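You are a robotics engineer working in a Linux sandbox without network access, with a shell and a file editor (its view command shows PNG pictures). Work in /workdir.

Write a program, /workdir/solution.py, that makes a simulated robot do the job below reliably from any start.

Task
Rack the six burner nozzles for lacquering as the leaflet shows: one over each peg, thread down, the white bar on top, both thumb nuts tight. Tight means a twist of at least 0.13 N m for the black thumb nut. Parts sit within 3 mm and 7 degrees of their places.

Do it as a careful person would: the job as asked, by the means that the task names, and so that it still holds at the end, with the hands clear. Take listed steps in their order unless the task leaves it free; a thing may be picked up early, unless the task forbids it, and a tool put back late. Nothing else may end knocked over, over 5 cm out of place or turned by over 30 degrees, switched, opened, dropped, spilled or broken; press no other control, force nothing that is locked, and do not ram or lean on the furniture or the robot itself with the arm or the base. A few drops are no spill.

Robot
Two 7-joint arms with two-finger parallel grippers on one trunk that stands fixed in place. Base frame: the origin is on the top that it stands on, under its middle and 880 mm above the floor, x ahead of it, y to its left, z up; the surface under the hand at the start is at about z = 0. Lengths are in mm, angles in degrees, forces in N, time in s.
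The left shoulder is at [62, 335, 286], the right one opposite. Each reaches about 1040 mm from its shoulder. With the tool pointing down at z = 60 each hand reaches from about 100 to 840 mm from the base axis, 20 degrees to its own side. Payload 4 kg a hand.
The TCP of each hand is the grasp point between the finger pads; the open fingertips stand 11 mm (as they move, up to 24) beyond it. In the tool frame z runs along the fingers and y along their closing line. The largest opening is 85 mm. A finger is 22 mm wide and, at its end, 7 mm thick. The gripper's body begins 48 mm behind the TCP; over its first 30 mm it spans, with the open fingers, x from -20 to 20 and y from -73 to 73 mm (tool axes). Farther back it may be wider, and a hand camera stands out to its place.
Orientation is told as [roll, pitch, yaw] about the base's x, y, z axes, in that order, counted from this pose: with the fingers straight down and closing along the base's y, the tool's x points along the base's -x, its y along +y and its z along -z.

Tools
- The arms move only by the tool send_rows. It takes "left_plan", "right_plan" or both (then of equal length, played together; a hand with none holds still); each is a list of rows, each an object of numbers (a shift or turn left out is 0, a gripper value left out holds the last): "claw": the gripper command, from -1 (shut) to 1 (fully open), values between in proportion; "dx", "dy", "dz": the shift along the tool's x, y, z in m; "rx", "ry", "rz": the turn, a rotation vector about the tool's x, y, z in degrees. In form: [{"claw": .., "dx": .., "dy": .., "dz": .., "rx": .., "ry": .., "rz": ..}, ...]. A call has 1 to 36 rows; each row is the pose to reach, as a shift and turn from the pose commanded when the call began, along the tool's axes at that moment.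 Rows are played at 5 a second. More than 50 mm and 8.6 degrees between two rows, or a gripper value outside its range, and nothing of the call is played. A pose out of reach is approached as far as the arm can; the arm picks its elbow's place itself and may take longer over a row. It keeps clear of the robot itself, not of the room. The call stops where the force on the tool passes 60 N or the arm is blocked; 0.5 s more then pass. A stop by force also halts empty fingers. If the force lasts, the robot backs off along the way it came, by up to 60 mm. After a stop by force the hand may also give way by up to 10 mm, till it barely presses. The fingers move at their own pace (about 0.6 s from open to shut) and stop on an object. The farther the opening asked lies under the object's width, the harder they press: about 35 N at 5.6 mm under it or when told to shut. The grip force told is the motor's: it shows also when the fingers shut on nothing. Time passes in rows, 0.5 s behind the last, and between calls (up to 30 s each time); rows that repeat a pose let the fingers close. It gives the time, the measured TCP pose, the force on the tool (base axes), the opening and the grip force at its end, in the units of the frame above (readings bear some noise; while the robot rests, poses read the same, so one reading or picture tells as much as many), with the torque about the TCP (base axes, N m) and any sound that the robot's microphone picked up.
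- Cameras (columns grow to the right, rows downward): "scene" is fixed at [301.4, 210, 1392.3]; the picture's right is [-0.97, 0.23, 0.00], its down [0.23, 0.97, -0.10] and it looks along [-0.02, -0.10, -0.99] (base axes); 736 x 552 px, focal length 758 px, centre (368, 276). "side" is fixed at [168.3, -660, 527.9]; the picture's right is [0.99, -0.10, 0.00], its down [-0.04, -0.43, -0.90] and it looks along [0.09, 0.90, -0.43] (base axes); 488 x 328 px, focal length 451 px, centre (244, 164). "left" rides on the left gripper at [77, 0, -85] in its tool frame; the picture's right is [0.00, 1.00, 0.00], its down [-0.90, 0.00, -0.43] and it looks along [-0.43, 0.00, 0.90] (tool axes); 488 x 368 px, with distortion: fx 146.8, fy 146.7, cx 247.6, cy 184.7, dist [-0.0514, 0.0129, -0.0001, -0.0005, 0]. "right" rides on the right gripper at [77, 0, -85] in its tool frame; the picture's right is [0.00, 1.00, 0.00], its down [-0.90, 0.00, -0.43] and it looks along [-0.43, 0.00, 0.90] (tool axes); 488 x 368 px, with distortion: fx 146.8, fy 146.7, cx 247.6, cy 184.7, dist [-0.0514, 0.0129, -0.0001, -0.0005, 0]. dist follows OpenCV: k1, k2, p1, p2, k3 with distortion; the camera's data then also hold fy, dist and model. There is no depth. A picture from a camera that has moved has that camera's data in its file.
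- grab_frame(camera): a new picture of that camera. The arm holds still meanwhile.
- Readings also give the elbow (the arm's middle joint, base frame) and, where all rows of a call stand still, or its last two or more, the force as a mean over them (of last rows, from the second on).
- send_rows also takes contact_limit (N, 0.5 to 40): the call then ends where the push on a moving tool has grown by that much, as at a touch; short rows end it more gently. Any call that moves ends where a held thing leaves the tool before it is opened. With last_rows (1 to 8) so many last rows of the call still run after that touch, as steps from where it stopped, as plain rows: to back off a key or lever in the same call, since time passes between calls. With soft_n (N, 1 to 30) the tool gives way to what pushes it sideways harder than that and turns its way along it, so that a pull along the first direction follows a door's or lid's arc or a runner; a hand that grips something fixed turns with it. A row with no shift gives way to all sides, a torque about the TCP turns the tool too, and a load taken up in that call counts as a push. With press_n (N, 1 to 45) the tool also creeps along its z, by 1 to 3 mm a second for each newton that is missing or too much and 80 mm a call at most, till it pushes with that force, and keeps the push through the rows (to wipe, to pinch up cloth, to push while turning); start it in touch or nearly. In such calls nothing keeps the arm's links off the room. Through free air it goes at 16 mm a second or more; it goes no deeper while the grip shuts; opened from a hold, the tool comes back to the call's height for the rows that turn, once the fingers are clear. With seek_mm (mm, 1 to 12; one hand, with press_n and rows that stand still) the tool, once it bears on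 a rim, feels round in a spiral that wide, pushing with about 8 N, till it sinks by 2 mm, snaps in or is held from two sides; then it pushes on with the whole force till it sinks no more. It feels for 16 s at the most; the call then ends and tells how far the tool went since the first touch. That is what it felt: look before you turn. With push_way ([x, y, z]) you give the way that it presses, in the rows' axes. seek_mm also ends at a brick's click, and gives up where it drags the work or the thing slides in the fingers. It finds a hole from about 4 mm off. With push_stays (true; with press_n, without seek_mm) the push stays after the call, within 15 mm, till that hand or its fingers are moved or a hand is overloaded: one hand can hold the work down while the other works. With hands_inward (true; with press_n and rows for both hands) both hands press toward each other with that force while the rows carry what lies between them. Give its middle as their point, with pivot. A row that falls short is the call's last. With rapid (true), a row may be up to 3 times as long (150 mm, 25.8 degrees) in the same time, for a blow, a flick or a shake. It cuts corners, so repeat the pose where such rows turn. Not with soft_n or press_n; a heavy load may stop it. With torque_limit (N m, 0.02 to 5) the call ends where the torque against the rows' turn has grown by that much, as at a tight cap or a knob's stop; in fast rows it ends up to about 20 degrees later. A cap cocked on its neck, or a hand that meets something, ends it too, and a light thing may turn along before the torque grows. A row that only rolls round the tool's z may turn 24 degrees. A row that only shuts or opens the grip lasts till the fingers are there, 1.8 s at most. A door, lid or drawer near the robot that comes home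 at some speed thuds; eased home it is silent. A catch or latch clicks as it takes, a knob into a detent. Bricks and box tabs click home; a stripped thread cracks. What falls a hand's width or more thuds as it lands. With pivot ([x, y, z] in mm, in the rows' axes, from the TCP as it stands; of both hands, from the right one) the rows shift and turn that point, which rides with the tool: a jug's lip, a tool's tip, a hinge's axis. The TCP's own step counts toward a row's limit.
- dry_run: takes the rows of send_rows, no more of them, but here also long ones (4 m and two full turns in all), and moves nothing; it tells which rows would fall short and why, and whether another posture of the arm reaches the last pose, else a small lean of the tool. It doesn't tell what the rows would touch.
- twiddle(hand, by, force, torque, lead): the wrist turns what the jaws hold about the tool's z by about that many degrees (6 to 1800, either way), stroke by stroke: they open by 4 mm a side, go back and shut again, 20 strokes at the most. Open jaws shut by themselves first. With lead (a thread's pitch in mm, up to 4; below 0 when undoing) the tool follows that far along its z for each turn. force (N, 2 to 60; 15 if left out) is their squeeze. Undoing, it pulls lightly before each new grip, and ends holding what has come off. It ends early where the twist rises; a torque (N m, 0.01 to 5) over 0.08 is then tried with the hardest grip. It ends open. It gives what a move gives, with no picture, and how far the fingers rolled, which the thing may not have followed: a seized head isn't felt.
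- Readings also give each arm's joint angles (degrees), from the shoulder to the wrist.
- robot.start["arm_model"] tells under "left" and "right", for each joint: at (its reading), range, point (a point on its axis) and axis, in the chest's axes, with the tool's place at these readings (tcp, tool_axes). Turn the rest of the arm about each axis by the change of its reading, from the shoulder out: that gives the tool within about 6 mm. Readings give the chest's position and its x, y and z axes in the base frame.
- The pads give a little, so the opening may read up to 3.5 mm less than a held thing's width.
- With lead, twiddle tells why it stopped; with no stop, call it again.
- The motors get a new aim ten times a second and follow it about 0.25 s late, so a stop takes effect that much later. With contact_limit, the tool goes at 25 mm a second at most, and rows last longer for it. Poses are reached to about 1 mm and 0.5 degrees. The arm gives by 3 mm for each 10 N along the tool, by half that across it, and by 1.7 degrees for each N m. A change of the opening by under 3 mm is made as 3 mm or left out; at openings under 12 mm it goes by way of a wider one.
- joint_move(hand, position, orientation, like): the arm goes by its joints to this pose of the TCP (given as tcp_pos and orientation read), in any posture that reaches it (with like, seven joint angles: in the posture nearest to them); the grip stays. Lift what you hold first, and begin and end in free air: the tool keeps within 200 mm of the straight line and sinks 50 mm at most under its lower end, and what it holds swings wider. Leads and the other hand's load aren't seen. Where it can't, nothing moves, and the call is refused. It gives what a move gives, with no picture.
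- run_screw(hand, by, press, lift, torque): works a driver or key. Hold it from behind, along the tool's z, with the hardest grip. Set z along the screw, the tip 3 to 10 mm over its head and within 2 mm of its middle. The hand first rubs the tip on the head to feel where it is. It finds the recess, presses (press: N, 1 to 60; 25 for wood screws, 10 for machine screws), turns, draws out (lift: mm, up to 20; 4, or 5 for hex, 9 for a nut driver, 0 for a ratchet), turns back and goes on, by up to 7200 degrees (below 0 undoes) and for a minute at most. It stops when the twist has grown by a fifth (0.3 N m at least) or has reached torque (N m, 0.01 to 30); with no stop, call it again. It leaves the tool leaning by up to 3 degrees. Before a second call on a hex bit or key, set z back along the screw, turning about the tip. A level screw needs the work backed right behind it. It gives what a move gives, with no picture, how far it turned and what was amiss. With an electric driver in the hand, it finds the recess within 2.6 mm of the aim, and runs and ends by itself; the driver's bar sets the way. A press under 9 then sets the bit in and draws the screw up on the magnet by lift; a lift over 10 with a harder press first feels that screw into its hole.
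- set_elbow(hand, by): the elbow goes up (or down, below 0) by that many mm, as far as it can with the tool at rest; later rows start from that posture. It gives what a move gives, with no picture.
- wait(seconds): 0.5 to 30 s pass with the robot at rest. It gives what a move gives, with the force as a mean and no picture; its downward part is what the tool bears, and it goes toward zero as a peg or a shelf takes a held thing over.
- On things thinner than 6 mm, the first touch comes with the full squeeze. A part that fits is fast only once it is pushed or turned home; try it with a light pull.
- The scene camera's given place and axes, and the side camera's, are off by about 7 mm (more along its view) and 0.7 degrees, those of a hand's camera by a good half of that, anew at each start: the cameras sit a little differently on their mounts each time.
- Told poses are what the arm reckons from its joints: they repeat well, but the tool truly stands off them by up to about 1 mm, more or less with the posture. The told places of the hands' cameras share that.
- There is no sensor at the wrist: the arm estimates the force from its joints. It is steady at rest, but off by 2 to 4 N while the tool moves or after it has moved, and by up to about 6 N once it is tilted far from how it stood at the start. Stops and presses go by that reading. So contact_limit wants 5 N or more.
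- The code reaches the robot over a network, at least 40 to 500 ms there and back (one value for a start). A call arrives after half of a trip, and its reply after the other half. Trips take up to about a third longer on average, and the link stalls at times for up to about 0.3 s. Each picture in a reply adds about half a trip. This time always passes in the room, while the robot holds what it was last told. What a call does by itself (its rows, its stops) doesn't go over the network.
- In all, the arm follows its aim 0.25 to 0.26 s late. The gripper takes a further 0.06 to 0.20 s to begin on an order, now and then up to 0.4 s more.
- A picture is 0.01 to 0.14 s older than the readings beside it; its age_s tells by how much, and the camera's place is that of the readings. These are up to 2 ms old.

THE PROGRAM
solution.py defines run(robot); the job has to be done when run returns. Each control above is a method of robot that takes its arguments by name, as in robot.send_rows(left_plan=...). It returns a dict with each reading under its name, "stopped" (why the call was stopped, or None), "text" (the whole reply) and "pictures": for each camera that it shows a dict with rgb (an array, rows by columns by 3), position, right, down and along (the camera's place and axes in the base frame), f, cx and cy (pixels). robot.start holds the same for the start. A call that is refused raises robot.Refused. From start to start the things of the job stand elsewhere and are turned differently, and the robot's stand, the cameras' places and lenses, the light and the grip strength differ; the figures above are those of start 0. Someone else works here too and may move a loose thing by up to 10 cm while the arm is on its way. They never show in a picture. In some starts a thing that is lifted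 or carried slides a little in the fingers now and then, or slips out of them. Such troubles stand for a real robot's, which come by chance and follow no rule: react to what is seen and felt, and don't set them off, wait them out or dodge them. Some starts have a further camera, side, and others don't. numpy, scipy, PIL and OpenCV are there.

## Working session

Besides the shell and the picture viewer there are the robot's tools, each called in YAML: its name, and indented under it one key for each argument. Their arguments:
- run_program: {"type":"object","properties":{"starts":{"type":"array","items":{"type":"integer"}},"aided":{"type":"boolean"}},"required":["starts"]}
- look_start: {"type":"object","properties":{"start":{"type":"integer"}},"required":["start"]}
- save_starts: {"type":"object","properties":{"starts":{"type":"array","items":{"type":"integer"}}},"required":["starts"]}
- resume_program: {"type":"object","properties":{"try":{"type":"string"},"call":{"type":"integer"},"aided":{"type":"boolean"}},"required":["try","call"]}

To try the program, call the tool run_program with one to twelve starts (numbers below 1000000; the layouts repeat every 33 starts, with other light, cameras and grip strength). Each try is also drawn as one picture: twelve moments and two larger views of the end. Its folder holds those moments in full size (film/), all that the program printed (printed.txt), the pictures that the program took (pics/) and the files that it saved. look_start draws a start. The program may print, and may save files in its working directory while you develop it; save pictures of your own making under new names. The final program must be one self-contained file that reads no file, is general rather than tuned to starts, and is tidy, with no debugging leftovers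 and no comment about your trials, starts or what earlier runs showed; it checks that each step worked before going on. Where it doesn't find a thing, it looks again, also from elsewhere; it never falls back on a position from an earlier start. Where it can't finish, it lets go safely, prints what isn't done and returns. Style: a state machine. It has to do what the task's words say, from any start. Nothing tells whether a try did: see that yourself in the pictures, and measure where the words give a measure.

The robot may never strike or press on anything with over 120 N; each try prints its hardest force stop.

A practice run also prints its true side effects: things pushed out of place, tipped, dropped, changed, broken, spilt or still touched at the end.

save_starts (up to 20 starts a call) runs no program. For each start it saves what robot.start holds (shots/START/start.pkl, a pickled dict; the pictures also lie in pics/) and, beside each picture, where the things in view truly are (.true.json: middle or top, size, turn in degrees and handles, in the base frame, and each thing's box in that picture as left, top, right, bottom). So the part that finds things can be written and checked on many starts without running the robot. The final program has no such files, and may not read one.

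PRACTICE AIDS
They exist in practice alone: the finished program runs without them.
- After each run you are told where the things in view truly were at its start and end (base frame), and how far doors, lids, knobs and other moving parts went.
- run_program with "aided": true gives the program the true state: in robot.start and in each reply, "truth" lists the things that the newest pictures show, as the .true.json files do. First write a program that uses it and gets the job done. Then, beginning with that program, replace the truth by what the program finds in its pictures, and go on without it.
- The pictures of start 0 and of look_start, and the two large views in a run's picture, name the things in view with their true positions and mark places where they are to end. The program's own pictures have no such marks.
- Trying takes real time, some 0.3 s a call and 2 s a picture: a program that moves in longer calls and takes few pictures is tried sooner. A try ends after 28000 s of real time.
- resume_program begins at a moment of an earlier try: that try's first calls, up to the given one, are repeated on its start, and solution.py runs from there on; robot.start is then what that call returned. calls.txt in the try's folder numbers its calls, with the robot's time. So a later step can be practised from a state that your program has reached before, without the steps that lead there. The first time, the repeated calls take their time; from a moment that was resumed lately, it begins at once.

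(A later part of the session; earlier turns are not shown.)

```bash
cd /workdir && sed -n 481,810p src/d_job.py
```

```text
        note("stray", part.name, max(found))
        if score < (0.3 if part is NOZZLE else 0.22):
            self.tried_lying = []
            raise Setback(f"a {part.name} is missing")
        frame = np.array([x, y, yaw])
        self.tried_lying += [(x, y)] * (part is not BAR)
        view = bench.look_at(frame, 110, -90) if part is NUT else None
        if view:
            score, frame, _ = match_nut(view, frame, 10)
            note("stray close", score, frame, _)
            if score < 6.5:
                return self.find_stray
        return self.recover(part, frame)

    def fetch_stray(self):
        """Take the fallen part as it lies, and lay it along the clearing. That of the bar is its place on the board."""
        bench, hand, part = self.bench, self.hand, self.stray
        height = 70 if part is not BAR and np.linalg.norm((self.lying - self.clearing)[:2]) < 45 else 110
        tips = self.stray_top - 5 if part is BAR else 0
        for frame, opening in bench.stray_grips(self.lying, part, tips)[:2 if part is BAR else 4]:
            grips = [tips_on([*frame[:2], yaw], tips, tilt) for tilt in (0, 15, 30) for yaw in wrist_yaws(frame[2], 180)]
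            plan = bench.travel([[at_height(grip, height), grip] for grip in grips], opening)
            if plan and self.take_low(plan[1]):
                break
        else:
            return self.drag_stray
        hand.rise(height)
        xy = from_frame(self.clearing, to_frame(self.lying, frame[:2]))
        yaw = self.clearing[2] + self.source[3] - self.lying[2]
        # A bar that is held on edge is set down aslant, so that it tips over onto its face.
        aslant = np.r_[0, 0, 0, 0, lean_toward(self.clearing[2] - 90, 30 * (part is BAR and hand.width < 14))]
        goals = [tips_on([*xy, turned], 12 * (part is BAR), self.tilt) + aslant for turned in wrist_yaws(yaw, 360) + wrist_yaws(yaw, 180)]
        self.set_down(bench.hover(goals, height, "the clearing"))
        return self.choose_step if part is BAR else self.inspect_stray

    def drag_stray(self):
        """Where the fingers can't get beside a bar that lies against the rack, draw it away under the fingertips."""
        bench, hand = self.bench, self.hand
        xy = from_frame(facing_right(self.lying), [45, 0])
        side = to_frame(bench.rack, xy)[1]
        if self.stray is BAR and self.stray_top < PLATE_TOP and 30 < abs(side) < 60:
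            touch = bench.hover([tool_for([*xy, BAR_THICKNESS], facing_right(self.lying)[2], 0, FINGER_TIP)], 110, "the bar", 0)
            hand.touch_down(touch[2])
            hand.move(hand.aim + np.r_[20 * np.sign(side) * heading(bench.rack[2] + 90), 0, 0, 0, 0], step=3, press_n=10)
        raise Setback(f"the fingers couldn't take a fallen {self.stray.name}")

    def inspect_stray(self):
        """See from close by whether the part in the clearing stands, and else which way it points."""
        part, clearing = self.stray, self.clearing
        view = self.bench.look_at(clearing, 70, clearing[2], 360)
        self.rounds += 1
        if view is None or self.rounds > 10:
            raise Setback(f"a fallen {part.name} couldn't be stood up")
        if part is NOZZLE:
            score, self.lying, contrast = locate_fallen_nozzle(view, clearing, 45)
            top, bore = locate_bore(view, np.r_[self.lying[:2], NOZZLE_HEIGHT], 10)
            present, stands, unsure = score > 0.3, bore > 1.15, contrast < 0.2 and self.rounds < 4
            note("inspect", score, bore, self.lying - clearing, contrast)
        else:
            score, self.lying, tilt = match_nut(view, clearing, 45)
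            top = locate_nut(view, np.r_[self.lying[:2], NUT_HEIGHT], 3)[0]
            present, stands, unsure = score > 6, tilt in (0, 180), False
            note("inspect", score, tilt, self.lying - clearing)
        if not present:
            raise Setback(f"the {part.name} has left the clearing")
        if stands and part is NUT:
            self.nut = top, np.empty((0, 2))
            return self.pick_nut
        if stands and self.ends_seen:
            self.nozzles = [top[:2]]
            self.thread_down.append(top[:2])
            self.hand.rise(105)
            return self.check_rack
        self.ends_seen = not stands
        if stands:
            self.lying = np.r_[top[:2], clearing[2]]
            return self.tumble_stray
        turn = wrap(self.lying[2] - clearing[2], 180) - 180 if unsure else wrap(self.lying[2] - clearing[2])
        self.lying[2] = clearing[2] + turn
        return self.tumble_stray if abs(turn) < 20 else self.fetch_stray

    def tumble_stray(self):
        path = self.bench.travel([tumble_path(self.lying, self.stray)], self.stray.width + 14)
        if path is None:
            self.bench.awkward_yaws.append(self.clearing[2])
            self.clearing = self.bench.find_clearing(self.lying)
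            return self.fetch_stray
        if self.take_low(path[1]):
            self.hand.go(*path[2:4], step=20)
            self.set_down(path[4])
        return self.inspect_stray

    def shift_rack(self):
        """Slide the rack a little where the hand can't get to all of it."""
        bench = self.bench
        bench.measure_rack()
        if self.rack_home is None:
            self.rack_home = bench.rack
        self.room_made = bench.wanted_room
        self.slide_rack(bench.roomier_place())
        return self.check_rack

    def return_rack(self):
        home, self.rack_home = self.rack_home, None
        self.bench.measure_rack()
        self.slide_rack(home)
        return self.choose_step

    def check_rack(self):
        """See where the rack is, and which pegs carry a nozzle."""
        view = self.bench.measure_rack()
        if not self.bar_on:
            self.free_pegs = [x for x in PEGS if not shows_nozzle(view, self.bench.rack, x)]
        return self.choose_step

    def pick_nozzle(self):
        bench, hand, xy = self.bench, self.hand, self.nozzles.pop(0)
        top, opening = np.r_[xy, NOZZLE_HEIGHT], NOZZLE_WIDTH + 10
        self.tried_standing.append(xy)
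        yaws = bench.roomy_yaws(bench.clutter.obstacles(xy), xy, opening, bench.rack[2])
        grip = bench.hover([tool_for(top, yaw, 0, NOZZLE_GRIP) for yaw in yaws[:10]], 105, "a nozzle", opening)
        centre, score = locate_bore(hand.look(), top, 5)
        note("hover", xy, centre - top, score, grip[3])
        if score < 0.8 or np.linalg.norm(centre - top) > 3:
            raise Setback("a nozzle is no longer where it was seen")
        # A nozzle that fell may have landed on its head, so it is laid down to show its thread.
        if not count_near(xy, self.thread_down):
            return self.recover(NOZZLE, [*xy, grip[3]])
        self.take(grip, NOZZLE_WIDTH, "a nozzle")
        self.nozzles_taken += 1
        view = hand.look()
        centre, score = locate_bore(view, top, 5)
        note("grip", hand.width, to_tool(view.tool, centre), score, to_tool(view.tool, top))
        centred = abs(to_tool(view.tool, centre)[1]) < 1.2
        self.held = self.held_as_seen = to_tool(view.tool, centre if centred else top) * [1, 0, 1]
        hand.rise(105)
        return self.place_nozzle

    def place_nozzle(self):
        bench, hand = self.bench, self.hand
        top = from_frame(bench.rack, [self.free_pegs[0], 0, NOZZLE_TOP_ON_RACK])
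        goal = bench.hover([tool_for(top, bench.rack[2], 0, self.held)], 115, "a peg")
        hand.go(at_height(goal, 92), step=15)
        hand.lower(goal[2] - 1, 3)
        self.check_held(NOZZLE_WIDTH, "the nozzle")
        if hand.measured[2] > goal[2] + 11:
            note("blocked", hand.measured[2] - goal[2])
            hand.rise(hand.measured[2] + 25)
            goal[:2] -= self.sideways_slide(NOZZLE, PEG_TOP + NOZZLE_HEIGHT + 25)
            hand.go(at_height(goal, 92), step=15)
        self.fit_on(goal, 11, NOZZLE_WIDTH, "the nozzle")
        hand.rise(105)
        return self.check_rack

    def pick_bar(self):
        bench, hand = self.bench, self.hand
        hand.rise(105)
        view = bench.look_at(from_frame(bench.board, [0, -25]), 105, bench.board[2] - 90)
        if view is None:
            raise Setback("the parts board is out of reach")
        score, frame = search_rectangle(view, view.lightness, BAR_SIZE, BAR_TOP_ON_BOARD)
        frame, share, excess = fit_rectangle(view, frame, BAR_SIZE, BAR_TOP_ON_BOARD)
        note("bar", score, frame, share, excess)
        if share < 0.85 or max(abs(to_frame(frame, from_frame(bench.board, xy))[1]) for xy in BAR_RESTS) > 14:
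            return self.search_for(BAR)
        if self.setbacks:
            bench.measure_rack()
        top, yaw = np.r_[frame[:2], BAR_TOP_ON_BOARD], wrap(frame[2], 180)
        tilts = (0, 22, 32) if np.linalg.norm(top[:2] - RIGHT_SHOULDER) < UPRIGHT_REACH else (22, 32)
        grips = [tool_for(top, turned, tilt, BAR_GRIP) for tilt in tilts for turned in wrist_yaws(yaw, 180)]
        grip = bench.hover(grips, 105, "the bar", BAR_SIZE[1] + 12)
        self.take(grip, BAR_SIZE[1], "the bar")
        view = hand.look()
        hole, radius, scatter = fit_circle(view, from_frame([*top[:2], grip[3]], [STUDS[1], 0, top[2]]), BAR_HOLE)
        self.held = to_tool(view.tool, hole) * [1, 0, 1]
        note("bar grip", hand.width, to_tool(view.tool, hole), radius, scatter, to_frame([*top[:2], grip[3]], hole), self.tilt)
        if scatter > 0.4 or abs(radius - BAR_HOLE) > 1:
            raise Setback("the bar is no longer where it was seen")
        hand.rise(110 + 1.5 * self.tilt)
        return self.place_bar

    def place_bar(self):
        bench, hand = self.bench, self.hand
        stud = from_frame(bench.rack, [STUDS[1], 0, BAR_TOP_ON_RACK])
        goal = bench.hover([tool_for(stud, bench.rack[2], self.tilt, self.held)], 115, "the rack")
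        hand.go(at_height(goal, goal[2] + 31), step=15)
        self.fit_on(goal, 8, BAR_SIZE[1], "the bar", 2.0, 9.0)
        hand.rise()
        view = bench.measure_rack()
        self.bar_on = not any(shows_nozzle(view, bench.rack, x) for x in PEGS)
        return self.choose_step

    def find_nut(self):
        bench = self.bench
        points = grid(bench.board, (96, 56), 0.5, BOARD_TOP + NUT_HEIGHT)
        bench.measure_rack()
        for x in (-45, 45, 0):
            view = bench.look_at(from_frame(bench.board, [x, 5]), 105, bench.board[2] - 90)
            nuts = find_nuts(view, points, 0.5) if view else []
            if nuts:
                blocks = [grid([*from_frame(bench.board, xy), bench.board[2]], (5, 15), 1.5, 0) for xy in BAR_RESTS]
                blocks += [grid([*nut[:2], 0], (10, 10), 1.5, 0) for nut in nuts[1:]]
                self.nut = locate_nut(view, nuts[0], 2)[0], np.concatenate([block.reshape(-1, 3)[:, :2] for block in blocks])
                return self.pick_nut
        return self.search_for(NUT)

    def pick_nut(self):
        bench, hand, opening = self.bench, self.hand, NUT_WIDTH + 10
        top, obstacles = self.nut
        yaws = bench.roomy_yaws(obstacles, top, opening, bench.board[2] - 90)
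        grip = bench.hover([tool_for(top, yaw, NUT_TILT, NUT_GRIP) for yaw in yaws], 105, "a nut", opening)
        hand.go(at_height(grip, grip[2] + 28))
        centre, score = locate_nut(hand.look(), top, 5)
        note("nut hover", centre - top, score, grip[3])
        if score < 0.4 or np.linalg.norm(centre - top) > 3.5:
            raise Setback("a nut is no longer where it was seen")
        if self.setbacks and self.lies_hub_up(top, grip):
            hand.rise(105)
            if top[2] > NUT_HEIGHT:
                return self.recover(NUT, [*top[:2], grip[3]])
            self.lying = np.r_[top[:2], self.clearing[2]]
            return self.tumble_stray
        self.take(grip, NUT_WIDTH, "a nut")
        view = hand.look()
        seen, score = locate_nut(view, centre, 5)
        note("nut grip", hand.width, to_tool(view.tool, top), to_tool(view.tool, seen), score)
        if score < 0.2 or np.linalg.norm(seen - centre) > 2.5:
            raise Setback("the nut doesn't sit between the fingers")
        self.held, self.held_as_seen = to_tool(view.tool, top) * [1, 0, 1], to_tool(view.tool, seen)
        hand.rise(75)
        return self.place_nut

    def place_nut(self):
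        bench, hand = self.bench, self.hand
        top = from_frame(bench.rack, [self.bare_studs[0], 0, NUT_TOP_AT_FIRST])
        # The nut may have slid: a touch on the bar beside the stud tells how far down, a picture how far sideways.
        inward = np.r_[0.3 * (bench.rack[:2] - top[:2]), 0, 0, 0, 0]
        besides = [tool_for(top, yaw, self.tilt, self.held) + inward for yaw in wrist_yaws(bench.rack[2], 30)]
        beside = bench.hover(besides, 112, "a stud", onward=-1.8 * inward)
        goal, gap = beside - inward, NUT_TOP_AT_FIRST - NUT_HEIGHT - BAR_TOP_ON_RACK
        hand.go(at_height(beside, goal[2] + 8), step=12)
        hand.lower(goal[2] - gap - 13, 2, 6)
        self.check_held(NUT_WIDTH, "the nut")
        note("nut touch", hand.measured[2] + gap - goal[2], hand.reading("force"))
        goal[2] = hand.measured[2] + gap
        goal[:2] -= self.sideways_slide(NUT, BAR_TOP_ON_RACK + NUT_HEIGHT)
        hand.go(at_height(beside, goal[2] + 16), at_height(goal, goal[2] + 16), at_height(goal, goal[2] + 13), step=8)
        self.fit_on(goal, 3, NUT_WIDTH, "the nut", 1.5)
        hand.rise(110)
        self.bare_studs.pop(0)
        return self.choose_step

    def straddle_nut(self, x):
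        """Bring the open fingers round the nut on a stud; returns that pose and the room for a stroke."""
        bench, hand = self.bench, self.hand
        known = bench.rack
        bench.measure_rack()
        # The fingers draw the rack to where they aim, so following every small change would walk it along the bench.
        if np.abs(from_frame(known, [x, 0]) - from_frame(bench.rack, [x, 0])).max() < 1.5:
            bench.rack = known
        top = from_frame(bench.rack, [x, 0, self.nut_top(x)])
        plans = []
        for stroke, yaw in itertools.product((120, 75), (-20, 0, 20, -180, -60, -160, -100)):
            start = tool_for(top, yaw, 0, NUT_TURNING_GRIP)
            plans.append([at_height(start, 110), start, start - [0, 0, 0, stroke, 0, 0]])
        plan = bench.travel(plans, NUT_WIDTH + 8) or bench.travel(plans, NUT_WIDTH + 8, slack=10)
        if plan is None:
            raise bench.out_of_reach("a nut on its stud")
        hand.lower(plan[1][2])
        if hand.grip(NUT_WIDTH - 6) < NUT_WIDTH - 3:
            self.bare_studs.append(x)
            self.turned[x] = 0.0
            raise Setback("a nut is not on its stud")
        hand.grip(NUT_WIDTH + 8)
        note("straddle", x, plan[1], plan[1][3] - plan[2][3])
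        return plan[1], plan[1][3] - plan[2][3]

    def nut_top(self, x):
        return max(NUT_TOP_AT_FIRST - NUT_PITCH * self.turned[x] / 360, BAR_TOP_ON_RACK + NUT_HEIGHT)

    def turn_nut(self, x, start, stroke, total, twist=SEATING_TWIST):
        """Turn a nut, stroke by stroke, until it has gone this far in all; returns whether it reached the twist first."""
        hand, reached = self.hand, False
        while self.turned[x] < total and not reached:
            rolled, reached = hand.screw(np.clip(total - self.turned[x], 10, stroke), twist)
            self.turned[x] += rolled
            note("twiddle", x, self.turned[x], hand.aim - start, reached, twist)
            hand.go(at_height(start, self.nut_top(x) + NUT_TURNING_GRIP[2]), width=NUT_WIDTH + 8)
        return reached

    def run_nut_down(self):
        """Spin a nut down to just above the bar, so that the two can be tightened evenly."""
        x = next(x for x in STUDS if x not in self.bare_studs and self.turned[x] < FREE_TURN)
        stuck = self.turn_nut(x, *self.straddle_nut(x), FREE_TURN)
        self.hand.rise(110)
        if stuck:
            raise Setback("a nut got stiff before it was down")
        return self.choose_step

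    def tighten_nut(self):
        """Seat a nut and nip it up. It counts as tight when it is found seated; else both are tried again."""
        x = self.loose_nuts[-1]
        before = self.turned[x]
        start, stroke = self.straddle_nut(x)
        if not self.turn_nut(x, start, stroke, min(before + 720, MOST_TURN)):
            raise Setback("a nut turns without getting tight")
        self.loose_nuts = self.loose_nuts[:-1] if self.turned[x] < before + 15 else [x, -x]
        for _ in range(2):
            self.turn_nut(x, start, stroke, self.turned[x] + 20, FINAL_TWIST)
        self.hand.rise(110)
        return self.choose_step

    def withdraw(self):
        self.bench.measure_rack()
        self.hand.rise(CLEAR_HEIGHT)


def run(robot):
    job = Job(robot)
    state = job.park_other_arm
    while state and job.setbacks <= MOST_SETBACKS + 2:
        try:
            state = state()
        except (Setback, robot.Refused) as reason:
            print(f"{state.__name__}: {str(reason).split(';')[0].split(': ')[-1]}")
            note("setback", str(reason)[:80])
            job.setbacks += 1
            state = job.regroup if job.setbacks <= MOST_SETBACKS + 1 else job.give_up
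    print("Not done: " + job.left_to_do() if job.left_to_do() else "Done.")
```

```bash
cd /workdir && cat src/a_geometry.py src/z_dev.py; cat build.sh final.py mkcfg.py; ls; ls tries 2>/dev/null | tail -5
```

```text
"""Rack six burner nozzles, lay the keeper bar on them and tighten both thumb nuts.

Lengths are in mm and angles in degrees, in the base frame. A tool pose is
[x, y, z, yaw, lean about x, lean about y]; a frame on the bench is [x, y, yaw].
"""
import collections
import functools
import itertools
import re

import cv2
import numpy as np
from scipy import ndimage, optimize
from scipy.spatial.transform import Rotation

# The parts.
PLATE_SIZE, PLATE_TOP = (178.0, 60.0), 10.0
PEGS, PEG_TOP = (55.0, 33.0, 11.0, -11.0, -33.0, -55.0), 28.0
STUDS, STUD_TOP = (78.0, -78.0), 66.0
NOZZLE_WIDTH, NOZZLE_HEIGHT, NOZZLE_BORE = 16.0, 34.0, 5.3
BAR_SIZE, BAR_THICKNESS, BAR_HOLE = (176.0, 20.0), 8.0, 3.5
BAR_TOP_ON_BOARD, BAR_TOP_ON_RACK = 27.0, 52.5
BOARD_SIZE, BOARD_TOP = (180.0, 100.0), 9.0
NUT_WIDTH, NUT_HEIGHT, NUT_BORE, NUT_PITCH = 22.0, 16.0, 2.7, 1.0
NUT_HUB_WIDTH, NUT_HUB_HEIGHT = 12.0, 6.0
NOZZLE_TOP_ON_RACK, NUT_TOP_AT_FIRST = 44.5, 74.5
BAR_RESTS = ((-55.0, -25.0), (55.0, -25.0))
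# A fallen part is turned over by its tumble angle. A nut that leans on its hub or lies on its side settles upright from it.
Part = collections.namedtuple("Part", "name length width tumble")
NOZZLE = Part("nozzle", NOZZLE_HEIGHT, NOZZLE_WIDTH, 90.0)
NUT = Part("nut", NUT_HEIGHT, NUT_WIDTH, 72.0)
BAR = Part("bar", *BAR_SIZE, None)
NUT_RESTS = ((0, 0), (180, 0), *itertools.product((55, 90), range(0, 360, 6)))

# The hand.
CAMERA = (77.0, 0.0, -85.0)
LAST_FREE_ROW = 196
TRAVEL_HEIGHT, CLEAR_HEIGHT = 125.0, 220.0
FINGER_TIP, FINGER_CORNER = (0.0, 0.0, 24.0), (-11.0, 0.0, 24.0)
# Corners of the hand in its tool frame: camera, knuckles, the box opposite the camera and the wrist.
HAND_OUTLINE = np.array([(x, side * y, z) for side in (-1, 1) for x, y, z in (
    (97, 0, -80), (97, 22, -80), (97, 22, -125), (60, 42, -80), (20, 64, -48), (-20, 64, -48), (-40, 35, -85),
    (-53, 20, -85), (-53, 0, -85), (-53, 20, -125), (-35, 35, -180), (-35, 35, -240), (-35, 35, -300))], float)
# Where the top of each part lies in the tool frame while it is held, and where along the rack its plate is taken.
NOZZLE_GRIP, BAR_GRIP, NUT_GRIP, NUT_TURNING_GRIP = (0, 0, 10.0), (0, 0, 15.0), (0, 0, 15.0), (0, 0, 14.0)
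PLATE_GRIP = 45.0
NUT_TILT = 36.0

# The arms.
RIGHT_SHOULDER, LEFT_SHOULDER = (60.0, -330.0), (60.0, 330.0)
UPRIGHT_REACH, SHOULDER_GAP = 716.0, 130.0
WORKING_POSTURE = [50.0, 15.0, 0.0, 100.0, 0.0, 30.0, 45.0]
PARKING_POSTURE = [-58.0, 12.0, 25.0, 77.0, -4.0, 92.0, -135.0]

# The work.
SURVEY_STATIONS = ((50, -85), (50, -190), (50, -295), (-70, -295), (-70, -190), (-70, -85), (-190, -85), (-190, -190),
                   (-190, -295))
FREE_TURN, MOST_TURN = 2100.0, 3600.0
LEAST_TWIST, SEATING_TWIST, FINAL_TWIST = 0.15, 0.175, 0.27
MOST_SETBACKS = 20


# ---------------------------------------------------------------- geometry

def heading(yaw):
    return np.array([np.cos(np.radians(yaw)), np.sin(np.radians(yaw))])


def wrap(angle, period=360.0):
    return (angle + period / 2) % period - period / 2


def from_frame(frame, points):
    """Points (2-D or 3-D) given in a frame on the bench, in the base frame."""
    out = np.array(points, float)
    out[..., :2] = out[..., :2] @ np.array([heading(frame[2]), heading(frame[2] + 90)]) + frame[:2]
    return out


def to_frame(frame, points):
    out = np.array(points, float)
    out[..., :2] = (out[..., :2] - frame[:2]) @ np.array([heading(frame[2]), heading(frame[2] + 90)]).T
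    return out


def pose(xy, z, yaw, lean=(0.0, 0.0)):
    return np.array([xy[0], xy[1], z, yaw, lean[0], lean[1]], float)


def at_height(tool, z):
    return pose(tool, z, tool[3], tool[4:])


def lean_toward(direction, angle):
    """The lean that takes the wrist toward this compass direction."""
    return angle * heading(direction + 90)


def tool_axes(tool):
    turn = Rotation.from_rotvec([tool[4], tool[5], 0], degrees=True) * Rotation.from_euler("z", tool[3], degrees=True)
    return turn.as_matrix() @ np.diag([-1.0, 1.0, -1.0])


def from_tool(tool, points):
    return np.asarray(points, float) @ tool_axes(tool).T + tool[:3]


def to_tool(tool, points):
    return (np.asarray(points, float) - tool[:3]) @ tool_axes(tool)


def tool_for(place, yaw, tilt, held=(0.0, 0.0, 0.0)):
    """The pose that brings a point of the tool frame to a place. The tilt leans the wrist away from the camera."""
    tool = pose(place, place[2], yaw, lean_toward(yaw, tilt))
    tool[:3] = from_tool(tool, -np.asarray(held))
    return tool


def tips_on(frame, z, tilt):
    """The pose with the fingertips in the middle of a frame and their lower corner at height z."""
    return tool_for([*frame[:2], z - FINGER_CORNER[0] * heading(tilt)[1]], frame[2], tilt, FINGER_TIP)


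def camera_over(xy, z, yaw, tilt=0.0):
    """The pose with the TCP at height z and the hand camera right above xy."""
    return at_height(tool_for([xy[0], xy[1], 0], yaw, tilt, CAMERA), z)


def count_near(xy, places):
    return sum(np.linalg.norm(xy - place) < 11 for place in places)


def box_distance(points, centre, half_size):
    """How far 2-D points lie outside a box; below 0 inside it."""
    outside = np.abs(points - centre) - half_size
    return np.linalg.norm(np.maximum(outside, 0), axis=-1) + np.minimum(outside.max(axis=-1), 0)


def grid(frame, half_size, step, z):
    """Points of a level grid round a frame: columns run along its x, rows along its y."""
    x, y = (step * np.arange(-round(half / step), round(half / step) + 1) for half in half_size)
    return from_frame(frame, np.dstack([*np.meshgrid(x, y), np.full((len(y), len(x)), z)]))


import pickle as _pickle, time as _time, traceback as _tb, random as _random
_LOG = []
_DROPS = {}
_STOP = None
_FUSE = [None]
#CONFIG
def note(tag, *values):
    _LOG.append(dict(call='note', tag=tag, values=_pickle.loads(_pickle.dumps(values))))
    if _DROPS.get(tag) and _DROPS[tag].pop(0): _FUSE[0] = _random.randint(1, 14)
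    if tag == _STOP: raise SystemExit
class _Proxy:
    def __init__(s, robot): s._r = robot; s.start = robot.start; s.Refused = robot.Refused
    def __getattr__(s, name):
        def raw(**kw):
            r = getattr(s._r, name)(**kw); e = {k: v for k, v in r.items() if k != 'pictures'}
            e['pictures'] = {c: dict(p, rgb=cv2.imencode('.png', p['rgb'])[1]) for c, p in (r.get('pictures') or {}).items()}
            _LOG.append(dict(e, call=name, kw=kw)); return r
        def call(**kw):
            if name == 'send_rows' and _FUSE[0] is not None and 'right_plan' in kw:
                plan = kw['right_plan']
                if _FUSE[0] < len(plan):
                    k, _FUSE[0] = _FUSE[0], None
                    raw(right_plan=plan[:k] + [dict(r, claw=-0.2) for r in (plan[k:] + plan[-1:] * 2)[:3]])
                    note('DROP')
                    return dict(raw(right_plan=[dict(claw=-1.0)]), stopped='the held thing left the tool (injected)')
                _FUSE[0] -= len(plan)
            return raw(**kw)
        return call
_run = run
def run(robot):
    try: _run(_Proxy(robot))
    except SystemExit: pass
    except Exception: print(_tb.format_exc()[-700:])
    finally: _pickle.dump(_LOG, open('log.pkl', 'wb'))
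#!/bin/sh
# ./build.sh ["python config lines"]  e.g. "_DROPS={'grip':[1,0,1]}; _STOP='bar'"
cd /workdir; python - "$1" <<'P'
import sys,glob
s=''.join(open(f).read() for f in sorted(glob.glob('src/[a-z]_*.py')))
open('solution.py','w').write(s.replace('#CONFIG',sys.argv[1]))
P
python -c "import solution"
import glob,re,ast
s=''.join(open(f).read() for f in sorted(glob.glob('/workdir/src/[a-y]_*.py')))
s=re.sub(r'(?m)^\s+note\(.*\)\n',lambda m:'\n'*(m.group().count('\n')-1),s).rstrip()+'\n'
assert 'note(' not in s
t=ast.parse(s); open('/workdir/solution.py','w').write(s)
loads={n.id for n in ast.walk(t) if isinstance(n,ast.Name) and isinstance(n.ctx,ast.Load)}|{n.attr for n in ast.walk(t) if isinstance(n,ast.Attribute) and isinstance(n.ctx,ast.Load)}
for n in ast.walk(t):
    if isinstance(n,ast.FunctionDef):
        if n.name not in loads and n.name not in('run','__init__'): print('unused def',n.name)
        L={x.id for x in ast.walk(n) if isinstance(x,ast.Name) and isinstance(x.ctx,ast.Load)}
        for v in {x.id for x in ast.walk(n) if isinstance(x,ast.Name) and isinstance(x.ctx,ast.Store)}|{a.arg for a in n.args.args}:
            if v not in L and v not in('_','self'): print('unused',n.name,v)
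    if isinstance(n,ast.Name) and n.id.isupper() and n.id not in loads: print('unused const',n.id)
    if isinstance(n,ast.Attribute) and n.attr not in loads: print('unused attr',n.attr)
for i,l in enumerate(s.split('\n')):
    if len(l)>125: print(i+1,len(l),l.strip())
print(s.count('\n'),'lines')
# python mkcfg.py "nz:7,8 bn:15,19" -> config choosing a scenario by the rack's place
import sys,glob,json,subprocess
def rack(i):
    for f in glob.glob(f'/workdir/shots/{i%33}/pics/*.true.json'):
        d=json.load(open(f)); d=d if isinstance(d,list) else next(v for v in d.values() if isinstance(v,list))
        for t in d:
            if t['name'].startswith('steel lacq'): return t['centre'][:2]
T=[(rack(int(s)),g.split(':')[0]) for g in sys.argv[1].split() for s in g.split(':')[1].split(',')]
cfg=f'''
_T={T}
_fn=Job.find_nozzles
def _f(self):
    global _STOP
    nxt=_fn(self)
    if hasattr(self,'_k'): return nxt
    k=self._k=min(_T,key=lambda t:np.linalg.norm(self.bench.rack[:2]-t[0]))[1]
    if k=='nz': _DROPS['grip']=[0,1,0,1,0,1]; _STOP='bar'
    if k=='dbt': _DROPS['grip']=[0,1,0,1]; _STOP='bar'; self.thread_down.pop(0)
    if k=='all': _DROPS['grip']=_random.sample([0,0,0,0,0,1],6); _DROPS['bar grip']=[1]; _DROPS['nut grip']=_random.sample([0,1],2); self.turned=dict.fromkeys(STUDS,2100.); _STOP='straddle'
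    if k in('bn','n','b'):
        self.free_pegs=[]; Job.check_rack=lambda s:(s.bench.measure_rack(),s.choose_step)[1]
        _DROPS['bar grip']={{'bn':[1],'b':[1,1],'n':[]}}[k]; _DROPS['nut grip']=[1,1]; self.turned=dict.fromkeys(STUDS,2100.); _STOP='nuts' if k=='b' else 'straddle'
    return nxt
_f.__name__='find_nozzles'
Job.find_nozzles=_f
'''
print(T); subprocess.run(['/workdir/build.sh',cfg])
base.py
build.sh
cam.py
cfg_scan.txt
cfg_skip.txt
cfg_slide.txt
e1.py
e10.py
e11.py
e12.py
e13.py
e14.py
e2.py
e3.py
e4.py
e5.py
e6.py
e7.py
e8.py
e9.py
ed.py
ex1.py
ex2.py
ex3.py
ex4.py
ex5.py
ex6.py
ex7.py
ex8.py
final.py
lf.py
lg.py
m1.py
m2.py
m3.py
m4.py
m5.py
m6.py
mkcfg.py
mkexp.py
p1.py
p10.py
p11.py
p12.py
p13.py
p14.py
p15.py
p16.py
p16b.py
p17.py
p18.py
p19.py
p2.py
p20.py
p3.py
p4.py
p5.py
p6.py
p7.py
p8.py
p9.py
pics
r1.py
r2.py
r3.py
r4.py
r5.py
r6.py
r7.py
r8.py
runs
s1.py
s10.py
s11.py
s12.py
s13.py
s14.py
s15.py
s16.py
s2.py
s3.py
s4.py
s5.py
s6.py
s7.py
s8.py
s9.py
seg.py
shots
sm.py
solution.py
src
src_v1
src_v2
src_v3
src_v4
src_v5
src_v6
start0
t1.py
tab.py
tab2.py
tc.py
v
vw.py
```

```bash
cd /workdir && cat src/b_vision.py; cat ed.py lg.py; ls runs | tail -5
```

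```text
# ------------------------------------------------------------------ vision

class View:
    """A picture of a hand camera. The mount is that camera's shift and turn off its told place."""

    def __init__(self, picture, tool, mount):
        self.tool = tool
        colour = picture["rgb"].astype(np.float32)
        self.grey = colour.mean(axis=2)
        self.log = np.log(colour + 15)
        self.told_position = np.array(picture["position"], float)
        left, _, right = np.linalg.svd(np.column_stack([picture["right"], picture["down"], picture["along"]]))
        self.told_axes = left @ right
        self.focal = np.array([picture["f"], picture.get("fy", picture["f"])], float)
        self.centre = np.array([picture["cx"], picture["cy"]]) - 0.5
        self.distortion = np.array(picture.get("dist", np.zeros(5)), float)
        self.remount(mount)

    def remount(self, mount):
        self.position = self.told_position + self.told_axes @ mount[:3]
        self.axes = self.told_axes @ Rotation.from_rotvec(mount[3:], degrees=True).as_matrix()

    @property
    def lightness(self):
        return self.log.mean(axis=2)

    @property
    def blueness(self):
        return self.log[..., 2] - self.log[..., 0]

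    def slope(self):
        return np.hypot(*np.gradient(cv2.GaussianBlur(self.lightness, (0, 0), 1.3)))

    def tone(self):
        """The log colour over that of the mat, which is the smoothest thing in the picture."""
        log = cv2.GaussianBlur(self.log, (0, 0), 0.8)
        rough = cv2.dilate(self.slope, np.ones((9, 9)))[:LAST_FREE_ROW]
        return log - np.median(log[np.nonzero(rough <= np.percentile(rough, 25))], axis=0)

    def not_mat(self):
        mask = np.max([ramp(self.tone[..., 0] - self.tone[..., 1], 0.04, 0.12), ramp(self.tone.mean(axis=2), 0.3, 0.55),
                       ramp(self.slope, 0.05, 0.13)], axis=0)
        return cv2.morphologyEx(mask, cv2.MORPH_CLOSE, cv2.getStructuringElement(cv2.MORPH_ELLIPSE, (7, 7)))

    def likeness(self, part):
        """How well each pixel fits the part's colour: the bar is white, a nut black and a nozzle anything but white."""
        light, warm = self.tone.mean(axis=2), self.tone[..., 0] - self.tone[..., 2]
        if part is BAR:
            return ramp(light, 0.35, 0.6)
        if part is NUT:
            return self.not_mat * ramp(light, 0.7, 0.45) * ramp(warm, 0.25, 0.1)
        return self.not_mat * (1 - ramp(light, 0.35, 0.6) * ramp(warm, 0.2, 0.05))

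    def project(self, points):
        local = (np.asarray(points, float) - self.position) @ self.axes
        x, y = (np.clip(local[..., i] / np.maximum(local[..., 2], 1e-3), -4, 4) for i in (0, 1))
        k1, k2, p1, p2, k3 = self.distortion
        r = x * x + y * y
        gain = 1 + r * (k1 + r * (k2 + r * k3))
        bent = [x * gain + 2 * p1 * x * y + p2 * (r + 2 * x * x), y * gain + p1 * (r + 2 * y * y) + 2 * p2 * x * y]
        return np.stack(bent, axis=-1) * self.focal + self.centre

    def slant(self, points):
        """Tangent of the angle off the vertical under which the points are seen."""
        offset = np.asarray(points) - self.position
        return np.hypot(offset[..., 0], offset[..., 1]) / np.maximum(-offset[..., 2], 1)

    def sample(self, points, image, between_fingers=False):
        """The image at a 2-D array of points, and which of them are in sight."""
        u, v = np.moveaxis(self.project(points).astype(np.float32), -1, 0)
        last_row = image.shape[0] - 2 if between_fingers else LAST_FREE_ROW
        seen = (u > 1) & (u < image.shape[1] - 2) & (v > 1) & (v < last_row)
        return cv2.remap(image, u, v, cv2.INTER_LINEAR, borderMode=cv2.BORDER_REPLICATE), seen


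def ramp(values, zero, one):
    return np.clip((values - zero) / (one - zero), 0, 1)


def peaks(score, least, spacing):
    """Indices of the local maxima of a map, best first."""
    found = np.argwhere((score > least) & (score == ndimage.maximum_filter(score, spacing)))
    return sorted(map(tuple, found), key=lambda index: -score[index])


def search_rectangle(view, image, size, z):
    """The level rectangle of this size that stands out best from its surroundings: (score, frame)."""
    step, best = 2.0, (-1.0, None)
    radius = 1.3 * (view.position[2] - z)
    plan, seen = view.sample(grid([*view.position[:2], 0], (radius, radius), step, z), image)
    seen = ndimage.minimum_filter(seen, 5).astype(np.float32)
    middle = len(plan) // 2
    half = [round(side / step / 2) for side in size]
    for yaw in np.arange(-90.0, 90.0, 2.5):
        turn = cv2.getRotationMatrix2D((middle, middle), yaw, 1)
        turned, valid = (cv2.warpAffine(layer, turn, plan.shape) for layer in (plan, seen))
        sides = []
        for axis, reach, window in ((0, half[1], (2 * half[0] - 3, 1)), (1, half[0], (1, 2 * half[1] - 3))):
            rise = np.clip((np.roll(turned, -2, axis) - np.roll(turned, 2, axis)) / 0.4, -1, 1) * valid
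            rise = cv2.blur(rise, window)
            sides += [np.roll(rise, reach, axis), -np.roll(rise, -reach, axis)]
        score = (np.min(sides, axis=0) + np.mean(sides, axis=0)) / 2
        if score.max() > best[0]:
            row, column = np.unravel_index(cv2.blur(score, (3, 3)).argmax(), score.shape)
            centre = from_frame([*view.position[:2], yaw], step * np.array([column - middle, row - middle]))
            best = (float(score.max()), np.array([*centre, yaw]))
    return best


def strongest_rise(profiles, offsets, smoothing):
    """For each row of samples, the offset at which it rises most steeply and that slope."""
    slope = ndimage.gaussian_filter1d(profiles, smoothing, axis=1, order=1, mode="nearest") / (offsets[1] - offsets[0])
    top, height = slope.argmax(axis=1), slope.max(axis=1)
    weight = np.maximum(slope - 0.5 * height[:, None], 0)
    run = np.cumsum(weight == 0, axis=1)
    weight = weight * (run == run[np.arange(len(run)), top][:, None]) + 1e-9
    return weight @ offsets / weight.sum(axis=1), height


def robust_solve(matrix, values, scale, damping):
    """Damped least squares that discounts outliers: (solution, residuals)."""
    weight = np.ones(len(values))
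    for _ in range(8):
        weighted = matrix * weight[:, None]
        solution = np.linalg.solve(weighted.T @ matrix + np.diag(damping), weighted.T @ values)
        residuals = values - matrix @ solution
        weight = 1 / (1 + (residuals / scale) ** 2)
    return solution, residuals


def fit_rectangle(view, frame, size, z, reaches=(6, 3, 2.5), ridge=0.0):
    """Fit the outline of a light rectangle: (frame, share of it that was found, its excess in size).

    The middle of both short sides is left out over a half width of ridge.
    """
    along = np.linspace(4 - size[0] / 2, size[0] / 2 - 4, 30)
    across = np.linspace(ridge + 1, size[1] / 2 - 4, 5)
    rim = [(x, s * size[1] / 2, z, 0, s, 0) for s in (-1, 1) for x in along]
    rim += [(s * size[0] / 2, t * y, z, s, 0, 0) for s in (-1, 1) for t in (-1, 1) for y in across]
    points, normals = np.hsplit(np.array(rim), 2)
    lever = np.radians(points[:, 0] * normals[:, 1] - points[:, 1] * normals[:, 0])
    matrix = np.column_stack([normals[:, :2], lever, np.ones(len(points))])
    frame = np.array(frame, float)
    for reach in reaches:
        offsets = np.arange(-reach - 1, reach + 1.01, 0.2)
        profiles, seen = view.sample(from_frame(frame, points[:, None] + offsets[:, None] * normals[:, None]), view.grey)
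        shift, slope = strongest_rise(-profiles, offsets, 3)
        seen = seen.all(axis=1)
        use = seen & (slope > 5)
        if use.sum() < 20:
            return frame, 0.0, 0.0
        change, residuals = robust_solve(matrix[use], shift[use], reach / 10, [0.01] * 4)
        frame = np.array([*from_frame(frame, change[:2]), frame[2] + change[2]])
    ends = normals[:, 0] != 0
    use[use] = np.abs(residuals) < np.where(ends[use], 1.5, 0.6)
    return frame, np.sqrt(np.prod([use[side].sum() / max(seen[side].sum(), 1) for side in (ends, ~ends)])), change[3]


def fit_circle(view, centre, radius, reach=2.5, image=None):
    """Fit a level circle that is darker inside than outside: (centre, radius, scatter)."""
    centre = np.array(centre, float)
    spokes = np.column_stack([heading(np.arange(0, 360, 15)).T, np.zeros(24)])
    radii = np.arange(max(radius - reach - 1, 0), radius + reach, 0.1)
    matrix = np.column_stack([spokes[:, :2], np.ones(24)])
    for _ in range(4):
        profiles, _ = view.sample(centre + radii[:, None] * spokes[:, None], view.grey if image is None else image, True)
        found, _ = strongest_rise(profiles, radii, 5)
        change, residuals = robust_solve(matrix, found, 0.3, [1e-6] * 3)
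        centre[:2] += change[:2]
    return centre, change[2], np.median(np.abs(residuals))


def band_mean(plan, step, inner, outer):
    """The mean of a plan between two radii round each of its points."""
    span = round(outer / step) + 1
    radius = np.hypot(*np.mgrid[-span:span + 1, -span:span + 1]) * step
    kernel = 1.0 * ((radius >= inner) & (radius <= outer))
    return cv2.filter2D(plan, -1, kernel / kernel.sum())


def ring_contrast(plan, step, inner, outer):
    """By how much a ring of radius outer is lighter, on its darker half, than the band inner within it."""
    span = round((outer + 2) / step)
    y, x = np.mgrid[-span:span + 1, -span:span + 1] * step
    radius, angle = np.hypot(x, y), np.arctan2(y, x)
    kernels = [np.exp(4 * np.cos(angle - k * np.pi / 4) - (radius - outer) ** 2) for k in range(8)]
    sectors = [cv2.filter2D(plan, -1, kernel / kernel.sum()) for kernel in kernels]
    return np.log((np.sort(sectors, axis=0)[:4].mean(axis=0) + 10) / (band_mean(plan, step, *inner) + 10))


def bore_score(view, points, step, between_fingers=False):
    """How much each point of a grid looks like a nozzle's dark bore in its thin, bright rim, and where it is in sight."""
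    plan, seen = view.sample(points, view.grey, between_fingers)
    seen = ndimage.minimum_filter(seen, round(15 / step))
    score = ring_contrast(plan, step, (0, 3.7), 6.6)
    if not between_fingers:
        thin = np.log((band_mean(plan, step, 6.0, 7.6) + 10) / (band_mean(plan, step, 8.4, 10.0) + 10))
        score *= np.clip(1 + 4 * thin, 0, 1)
    return score * seen, seen


def locate_bore(view, near, radius):
    """The nozzle bore that shows best within a radius of a point, at the point's height: (centre, score)."""
    points = grid([near[0], near[1], 0], (radius + 10, radius + 10), 0.5, near[2])
    score, _ = bore_score(view, points, 0.5, True)
    score[np.linalg.norm(points - near, axis=2) > radius] = -1
    best = np.unravel_index(score.argmax(), score.shape)
    centre, _, scatter = fit_circle(view, points[best], NOZZLE_BORE)
    sharp = scatter < 0.4 and np.linalg.norm(centre - points[best]) < 2
    return centre if sharp else points[best], float(score[best])


def calibrate(views):
    """The camera mount under which the bores seen from different places and yaws coincide, or None."""
    owners, rays = [], []
    for index, view in enumerate(views):
        points = grid([*view.position[:2], 0], (200, 200), 1.0, NOZZLE_HEIGHT)
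        score = bore_score(view, points, 1.0)[0] * (view.slant(points) < 1.1)
        for peak in peaks(score, 0.6, 13)[:8]:
            centre, radius, scatter = fit_circle(view, points[peak], NOZZLE_BORE)
            if scatter < 0.3 and abs(radius - NOZZLE_BORE) < 1.2:
                owners.append(index)
                rays.append((centre - view.position) @ view.axes)
    if len(rays) < 10:
        return None
    owners, rays = np.array(owners), np.array(rays)
    axes = np.array([views[index].told_axes for index in owners])
    positions = np.array([views[index].told_position for index in owners])
    first, second = np.nonzero(owners[:, None] < owners)

    def gaps(trial):
        origin = positions + axes @ trial[:3]
        way = np.einsum("nij,nj->ni", axes, Rotation.from_rotvec(trial[3:], degrees=True).apply(rays))
        spots = origin[:, :2] + way[:, :2] * (NOZZLE_HEIGHT - origin[:, 2:]) / way[:, 2:]
        return spots[first] - spots[second]

    def refined(trial):
        for gate in (6.0, 3.0, 1.5):
            same = np.linalg.norm(gaps(trial), axis=1) < gate
            trial = optimize.least_squares(lambda x: np.r_[gaps(x)[same].ravel(), x[:3] / 20, x[3:] / 2], trial,
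                                           loss="cauchy", f_scale=gate / 5).x
        return trial

    def agreement(trial, scale):
        return np.exp(-np.sum(gaps(trial) ** 2, axis=1) / scale ** 2).sum()

    trials = [np.r_[shift, 0, 0, 0] for shift in itertools.product(np.arange(-18.0, 19, 3), repeat=3)]
    trials = sorted(trials, key=lambda trial: -agreement(trial, 4.0))[:6]
    mount = max(map(refined, trials), key=lambda trial: agreement(trial, 1.0))
    note("agreement", len(rays), agreement(mount, 1.0), agreement(mount, 8.0))
    return mount if agreement(mount, 1.0) > max(12, 0.5 * agreement(mount, 8.0)) else None


def find_bores(views, frame, half_size, floor):
    """Places where the views agree on the bore of a nozzle that stands on this floor, best first: [(xy, score)]."""
    points = grid(frame, half_size, 1.0, floor + NOZZLE_HEIGHT)
    total, weights = 0.0, 0.4
    for view in views:
        score, seen = bore_score(view, points, 1.0)
        weight = seen * np.exp(-(view.slant(points) / 0.8) ** 2)
        total, weights = total + weight * score, weights + weight
    score = total / weights
    return [(points[peak][:2], float(score[peak])) for peak in peaks(score, 0.45, 15)]


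class Clutter:
    """What stands high enough on the mat to be in the fingers' way, carved out of several views."""

    def __init__(self, views):
        self.views = views

    def obstacles(self, xy, radius=60, heights=(15, 21), step=1.5):
        """Points round xy that no view shows to be free at these heights."""
        solid = True
        for z in heights:
            points, belief = grid([xy[0], xy[1], 0], (radius, radius), step, z), 1.0
            for view in self.views:
                taken, seen = view.sample(points, view.not_mat)
                belief = belief * np.where(seen & (view.slant(points) < 1.1), 0.25 + 0.75 * taken, 1)
            solid = solid & (belief > 0.3)
        return points[solid][:, :2]


def newness(pairs, points, part, vacated=0.0):
    """How much each point of a grid shows the part's colour where the first view of each pair shows something else.

    Where vacated is 1 the colour alone counts.
    """
    total, weights = 0.0, 0.05
    for old, new in pairs:
        (was, seen), (now, still_seen) = old.sample(points, old.tone), new.sample(points, new.tone)
        seen &= still_seen
        if seen.any():
            now = now - np.median((now - was)[seen], axis=0)
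            change = np.maximum(now - cv2.dilate(was, None), cv2.erode(was, None) - now).max(axis=2)
            alike = old.sample(points, old.likeness(part))[0]
            found = new.sample(points, new.likeness(part))[0] * np.maximum(ramp(change, 0.04, 0.2) * (1 - alike / 3), vacated)
            weight = seen * np.exp(-(new.slant(points) / 0.8) ** 2)
            total, weights = total + weight * found, weights + weight
    return total / weights


def find_patch(plan, step, part, allowed):
    """Where the outline of a lying part best covers a patch of a plan: (score, index of its middle, turn from the plan's x)."""
    size = (part.length, part.width)
    offsets, best = grid([0, 0, 0], [max(size) / 2 + 12] * 2, step, 0)[..., :2], (-1.0, (0, 0), 0)
    for yaw in range(0, 180, 4):
        gap = box_distance(to_frame([0, 0, yaw], offsets), 0, np.divide(size, 2))
        inside, border = ramp(gap, 2, -2), ramp(gap, 0, 3) * ramp(gap, 8, 5)
        score = cv2.filter2D(plan, -1, inside / inside.sum() - 0.7 * border / border.sum()) * allowed
        best = max(best, (float(score.max()), np.unravel_index(score.argmax(), score.shape), yaw))
    return best


def locate_fallen_nozzle(view, near, radius):
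    """A nozzle alone on the mat within a radius of a point: (score, frame, contrast between its ends).

    The frame's x points away from the darker end, which is the thread.
    """
    points = grid([*near[:2], 0], (radius + 20, radius + 20), 1.0, NOZZLE_WIDTH / 2)
    plan, seen = view.sample(points, view.not_mat)
    plan = cv2.morphologyEx(plan * seen, cv2.MORPH_CLOSE, cv2.getStructuringElement(cv2.MORPH_ELLIPSE, (15, 15)))
    score, index, yaw = find_patch(plan, 1.0, NOZZLE, np.linalg.norm(points[..., :2] - near[:2], axis=2) < radius)
    frame = np.r_[points[index][:2], yaw]
    plan = view.sample(grid(frame, (16, 5), 1.0, 12), view.lightness)[0]
    contrast = plan[:, -3:].mean() - plan[:, :3].mean()
    return score, frame + [0, 0, 180 * (contrast < 0)], abs(contrast)


def edge_directions(image, faint):
    """The sharp edges of an image, as the cosine and sine of twice their direction; slopes below faint fade out."""
    dy, dx = np.gradient(cv2.GaussianBlur(image, (0, 0), 1) - cv2.GaussianBlur(image, (0, 0), 5))
    return np.array([dx * dx - dy * dy, 2 * dx * dy]) / (dx * dx + dy * dy + faint ** 2)


def sketch_nut(tilt, yaw):
    """A nut seen from above, at two pixels a mm, whose top is tilted toward this yaw."""
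    def ring(radius, height):
        points = radius * heading(np.arange(0, 360, 15)).T * [heading(tilt)[0], 1] + [height * heading(tilt)[1], 0]
        return np.int32(16 * (32 + 2 * from_frame([0, 0, yaw], points)))

    image, top = np.zeros((65, 65), np.float32), NUT_HEIGHT / 2
    hub = [ring(NUT_HUB_WIDTH / 2, height) for height in (-top, NUT_HUB_HEIGHT - top)]
    head = [ring(NUT_WIDTH / 2, height) for height in (NUT_HUB_HEIGHT - top, top)]
    cv2.fillConvexPoly(image, cv2.convexHull(np.vstack(hub)), 1, shift=4)
    cv2.fillConvexPoly(image, cv2.convexHull(np.vstack(head)), 2, shift=4)
    cv2.polylines(image, np.stack(head, axis=1)[6:19], False, 1.6, shift=4)
    cv2.fillConvexPoly(image, head[1] if tilt <= 90 else hub[0], 1, shift=4)
    return cv2.fillConvexPoly(image, ring(NUT_BORE, top), -1, shift=4)


def match_nut(view, near, radius, z=12, attitudes=NUT_RESTS):
    """A nut within a radius of a point, with one of these tilts and yaws: (score, frame with its x toward the top, tilt)."""
    points = grid([*near[:2], 0], (radius + 16, radius + 16), 0.5, z)
    edges = edge_directions(view.sample(points, view.lightness)[0], 0.02)
    allowed, found = np.linalg.norm(points[..., :2] - near[:2], axis=2) < radius, []
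    for tilt, yaw in attitudes:
        model = edge_directions(sketch_nut(tilt, yaw), 0.15)
        score = sum(cv2.filter2D(edges[i], -1, model[i]) for i in (0, 1)) / np.linalg.norm(model) * allowed
        found.append((score.max(), *points[np.unravel_index(score.argmax(), score.shape)][:2], yaw, tilt))
    score, x, y, yaw, tilt = max(found)
    return score, np.array([x, y, yaw]), tilt


def nut_score(view, points, step, between_fingers=False):
    """How much each point of a grid looks like the black bore in a nut's even, dark top, and where it is in sight."""
    plan, seen = view.sample(points, view.grey, between_fingers)
    seen = ndimage.minimum_filter(seen, round(15 / step))
    return np.minimum(ring_contrast(plan, step, (0, 1.8), 5.0), ring_contrast(plan, step, (0, 1.8), 8.0)) * seen, seen


def locate_nut(view, near, radius):
    """The nut's bore that shows best within a radius of a point, at the point's height: (centre, score)."""
    points = grid([near[0], near[1], 0], (radius + 12, radius + 12), 0.5, near[2])
    score, _ = nut_score(view, points, 0.5, True)
    score[np.linalg.norm(points - near, axis=2) > radius] = -1
    best = np.unravel_index(score.argmax(), score.shape)
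    centre, _, scatter = fit_circle(view, points[best], NUT_BORE)
    sharp = scatter < 0.5 and np.linalg.norm(centre - points[best]) < 1.5
    return centre if sharp else points[best], float(score[best])


def find_nuts(view, points, step):
    """The tops of the nuts that lie flat at the height of a grid of points, best first."""
    score, _ = nut_score(view, points, step)
    note("nuts", [np.r_[points[peak][:2], score[peak]] for peak in peaks(score, 0.6, round(40 / step))])
    return [points[peak] for peak in peaks(score, 1.25, round(40 / step))]


def shows_nozzle(view, rack, x):
    """Whether a brown nozzle, rather than a pale peg or the white bar, shows against the plate at x."""
    peg = [(x + along, across, 35) for along in (-2, 0, 2) for across in range(-6, 7)]
    plate = [(along, across, PLATE_TOP) for along in range(-60, 61, 10) for across in (-22, 22)]
    blue = [np.median(view.sample(from_frame(rack, [points]), view.log)[0][..., 2]) for points in (plate, peg)]
    note("shade", blue[0] - blue[1])
    return blue[0] - blue[1] > 0.44
import re
def sub(f,a,b,n=1):
    p='/workdir/src/'+f+'.py'; s=open(p).read(); assert s.count(a)>=1 and (n==0 or s.count(a)==n),(s.count(a),a); open(p,'w').write(s.replace(a,b))
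def setdef(f,name,new):
    """replace a function or method (by name) with new text"""
    p='/workdir/src/'+f+'.py'; L=open(p).read().split('\n')
    I=[i for i,l in enumerate(L) if re.match(r'\s*(def|class) '+name+r'\b',l)]; assert len(I)==1,(name,I); i=I[0]; ind=len(L[i])-len(L[i].lstrip()); j=i+1
    while j<len(L) and (not L[j].strip() or len(L[j])-len(L[j].lstrip())>ind): j+=1
    while not L[j-1].strip(): j-=1
    open(p,'w').write('\n'.join(L[:i]+(new.strip('\n').split('\n') if new else [])+L[j+(0 if new else 1 if ind else 2):]))
import pickle,sys,glob,numpy as np,cv2
np.set_printoptions(suppress=True,linewidth=250,precision=2)
def path(run,st): return glob.glob(f'/workdir/runs/{int(run):03d}_start{st}/log.pkl')[0]
def load(run,st): return pickle.load(open(path(run,st),'rb'))
def starts(run): return sorted(int(p.split('start')[1].split('/')[0]) for p in glob.glob(f'/workdir/runs/{int(run):03d}_start*/log.pkl'))
def pic(e):
    p=next(iter(e['pictures'].values())); return dict(p,rgb=cv2.imdecode(p['rgb'],1))
def fmt(v):
    if isinstance(v,str): return v.replace('\n','|')
    if isinstance(v,(list,tuple)): return '('+' '.join(map(fmt,v))+')'
    if isinstance(v,np.ndarray) and v.ndim: return '['+' '.join(map(fmt,v))+']'
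    if v is None or isinstance(v,(bool,np.bool_)): return str(v)
    return ('%.2f'%v if abs(v)<3 else '%.1f'%v).rstrip('0').rstrip('.')
KINDS={'burner nozzle':'nz','steel lacquering rack':'rack','white keeper bar':'bar','black thumb nut':'nut'}
def held(e,tcp):
    out=[]
    for t in e.get('truth') or []:
        if t['name'] in KINDS and (np.linalg.norm(np.array(t['centre'])-tcp)<45 or t['tilt']>3): out.append('%s%s y%d t%d'%(KINDS[t['name']],fmt(np.array(t['centre'])-tcp),t['yaw'],t['tilt']))
    return ' '.join(out)
def show(run,st,tags=None,lo=0,hi=10**9):
    tcp=None
    for i,e in enumerate(load(run,st)):
        if 'right_tcp_pos' in e: tcp=np.array(e['right_tcp_pos']); clock=e['clock']
        if not lo<=i<=hi: continue
        if e['call']=='note':
            if (not tags and e['tag'] not in ('shade','twiddle')) or any(e['tag'].startswith(t) for t in tags or []): print(i,'%.0fs'%clock,e['tag'],*map(fmt,e['values']))
        elif e['call']=='grab_frame':
            if (not tags or 'pic' in tags) and held(e,tcp): print(i,'  pic',held(e,tcp))
        elif e.get('stopped') and (not tags or 'stop' in tags): print(i,'  STOP',e['stopped'][:70],fmt(tcp))
if __name__=='__main__':
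    a=sys.argv
    for st in (starts(a[1]) if a[2]=='all' else a[2].split(',')):
        print('==',st); show(a[1],st,a[3].split(',') if len(a)>3 and a[3] else None,*map(int,a[4:6]))
def views(run,st,S):
    """[(index, View, truth, following note tag)] with the run's calibrated mount"""
    L=load(run,st); m=[e['values'][0] for e in L if e.get('tag')=='mount']; m=m[0] if m else np.zeros(6); out=[]
    h=S.Hand.__new__(S.Hand); h.aim=np.array([0,0,0,-110.,0,0])
    for i,e in enumerate(L):
        if 'right_tcp_pos' in e: h.reply=e
        if e['call']=='grab_frame':
            h.side=e['kw']['camera']; p=pic(e); v=S.View(p,h.measured,m); v.rgb=p['rgb']; v.truth=e.get('truth') or []; v.i=i; v.width=h.width
            v.tag=L[i+1]['tag'] if i+1<len(L) and L[i+1]['call']=='note' else ''; v.note=L[i+1].get('values') if v.tag else None; out.append(v)
    return out
def tr(v,k): return [t for t in v.truth if KINDS.get(t['name'])==k]
042_start45
042_start49
042_start50
042_start51
042_start55
```

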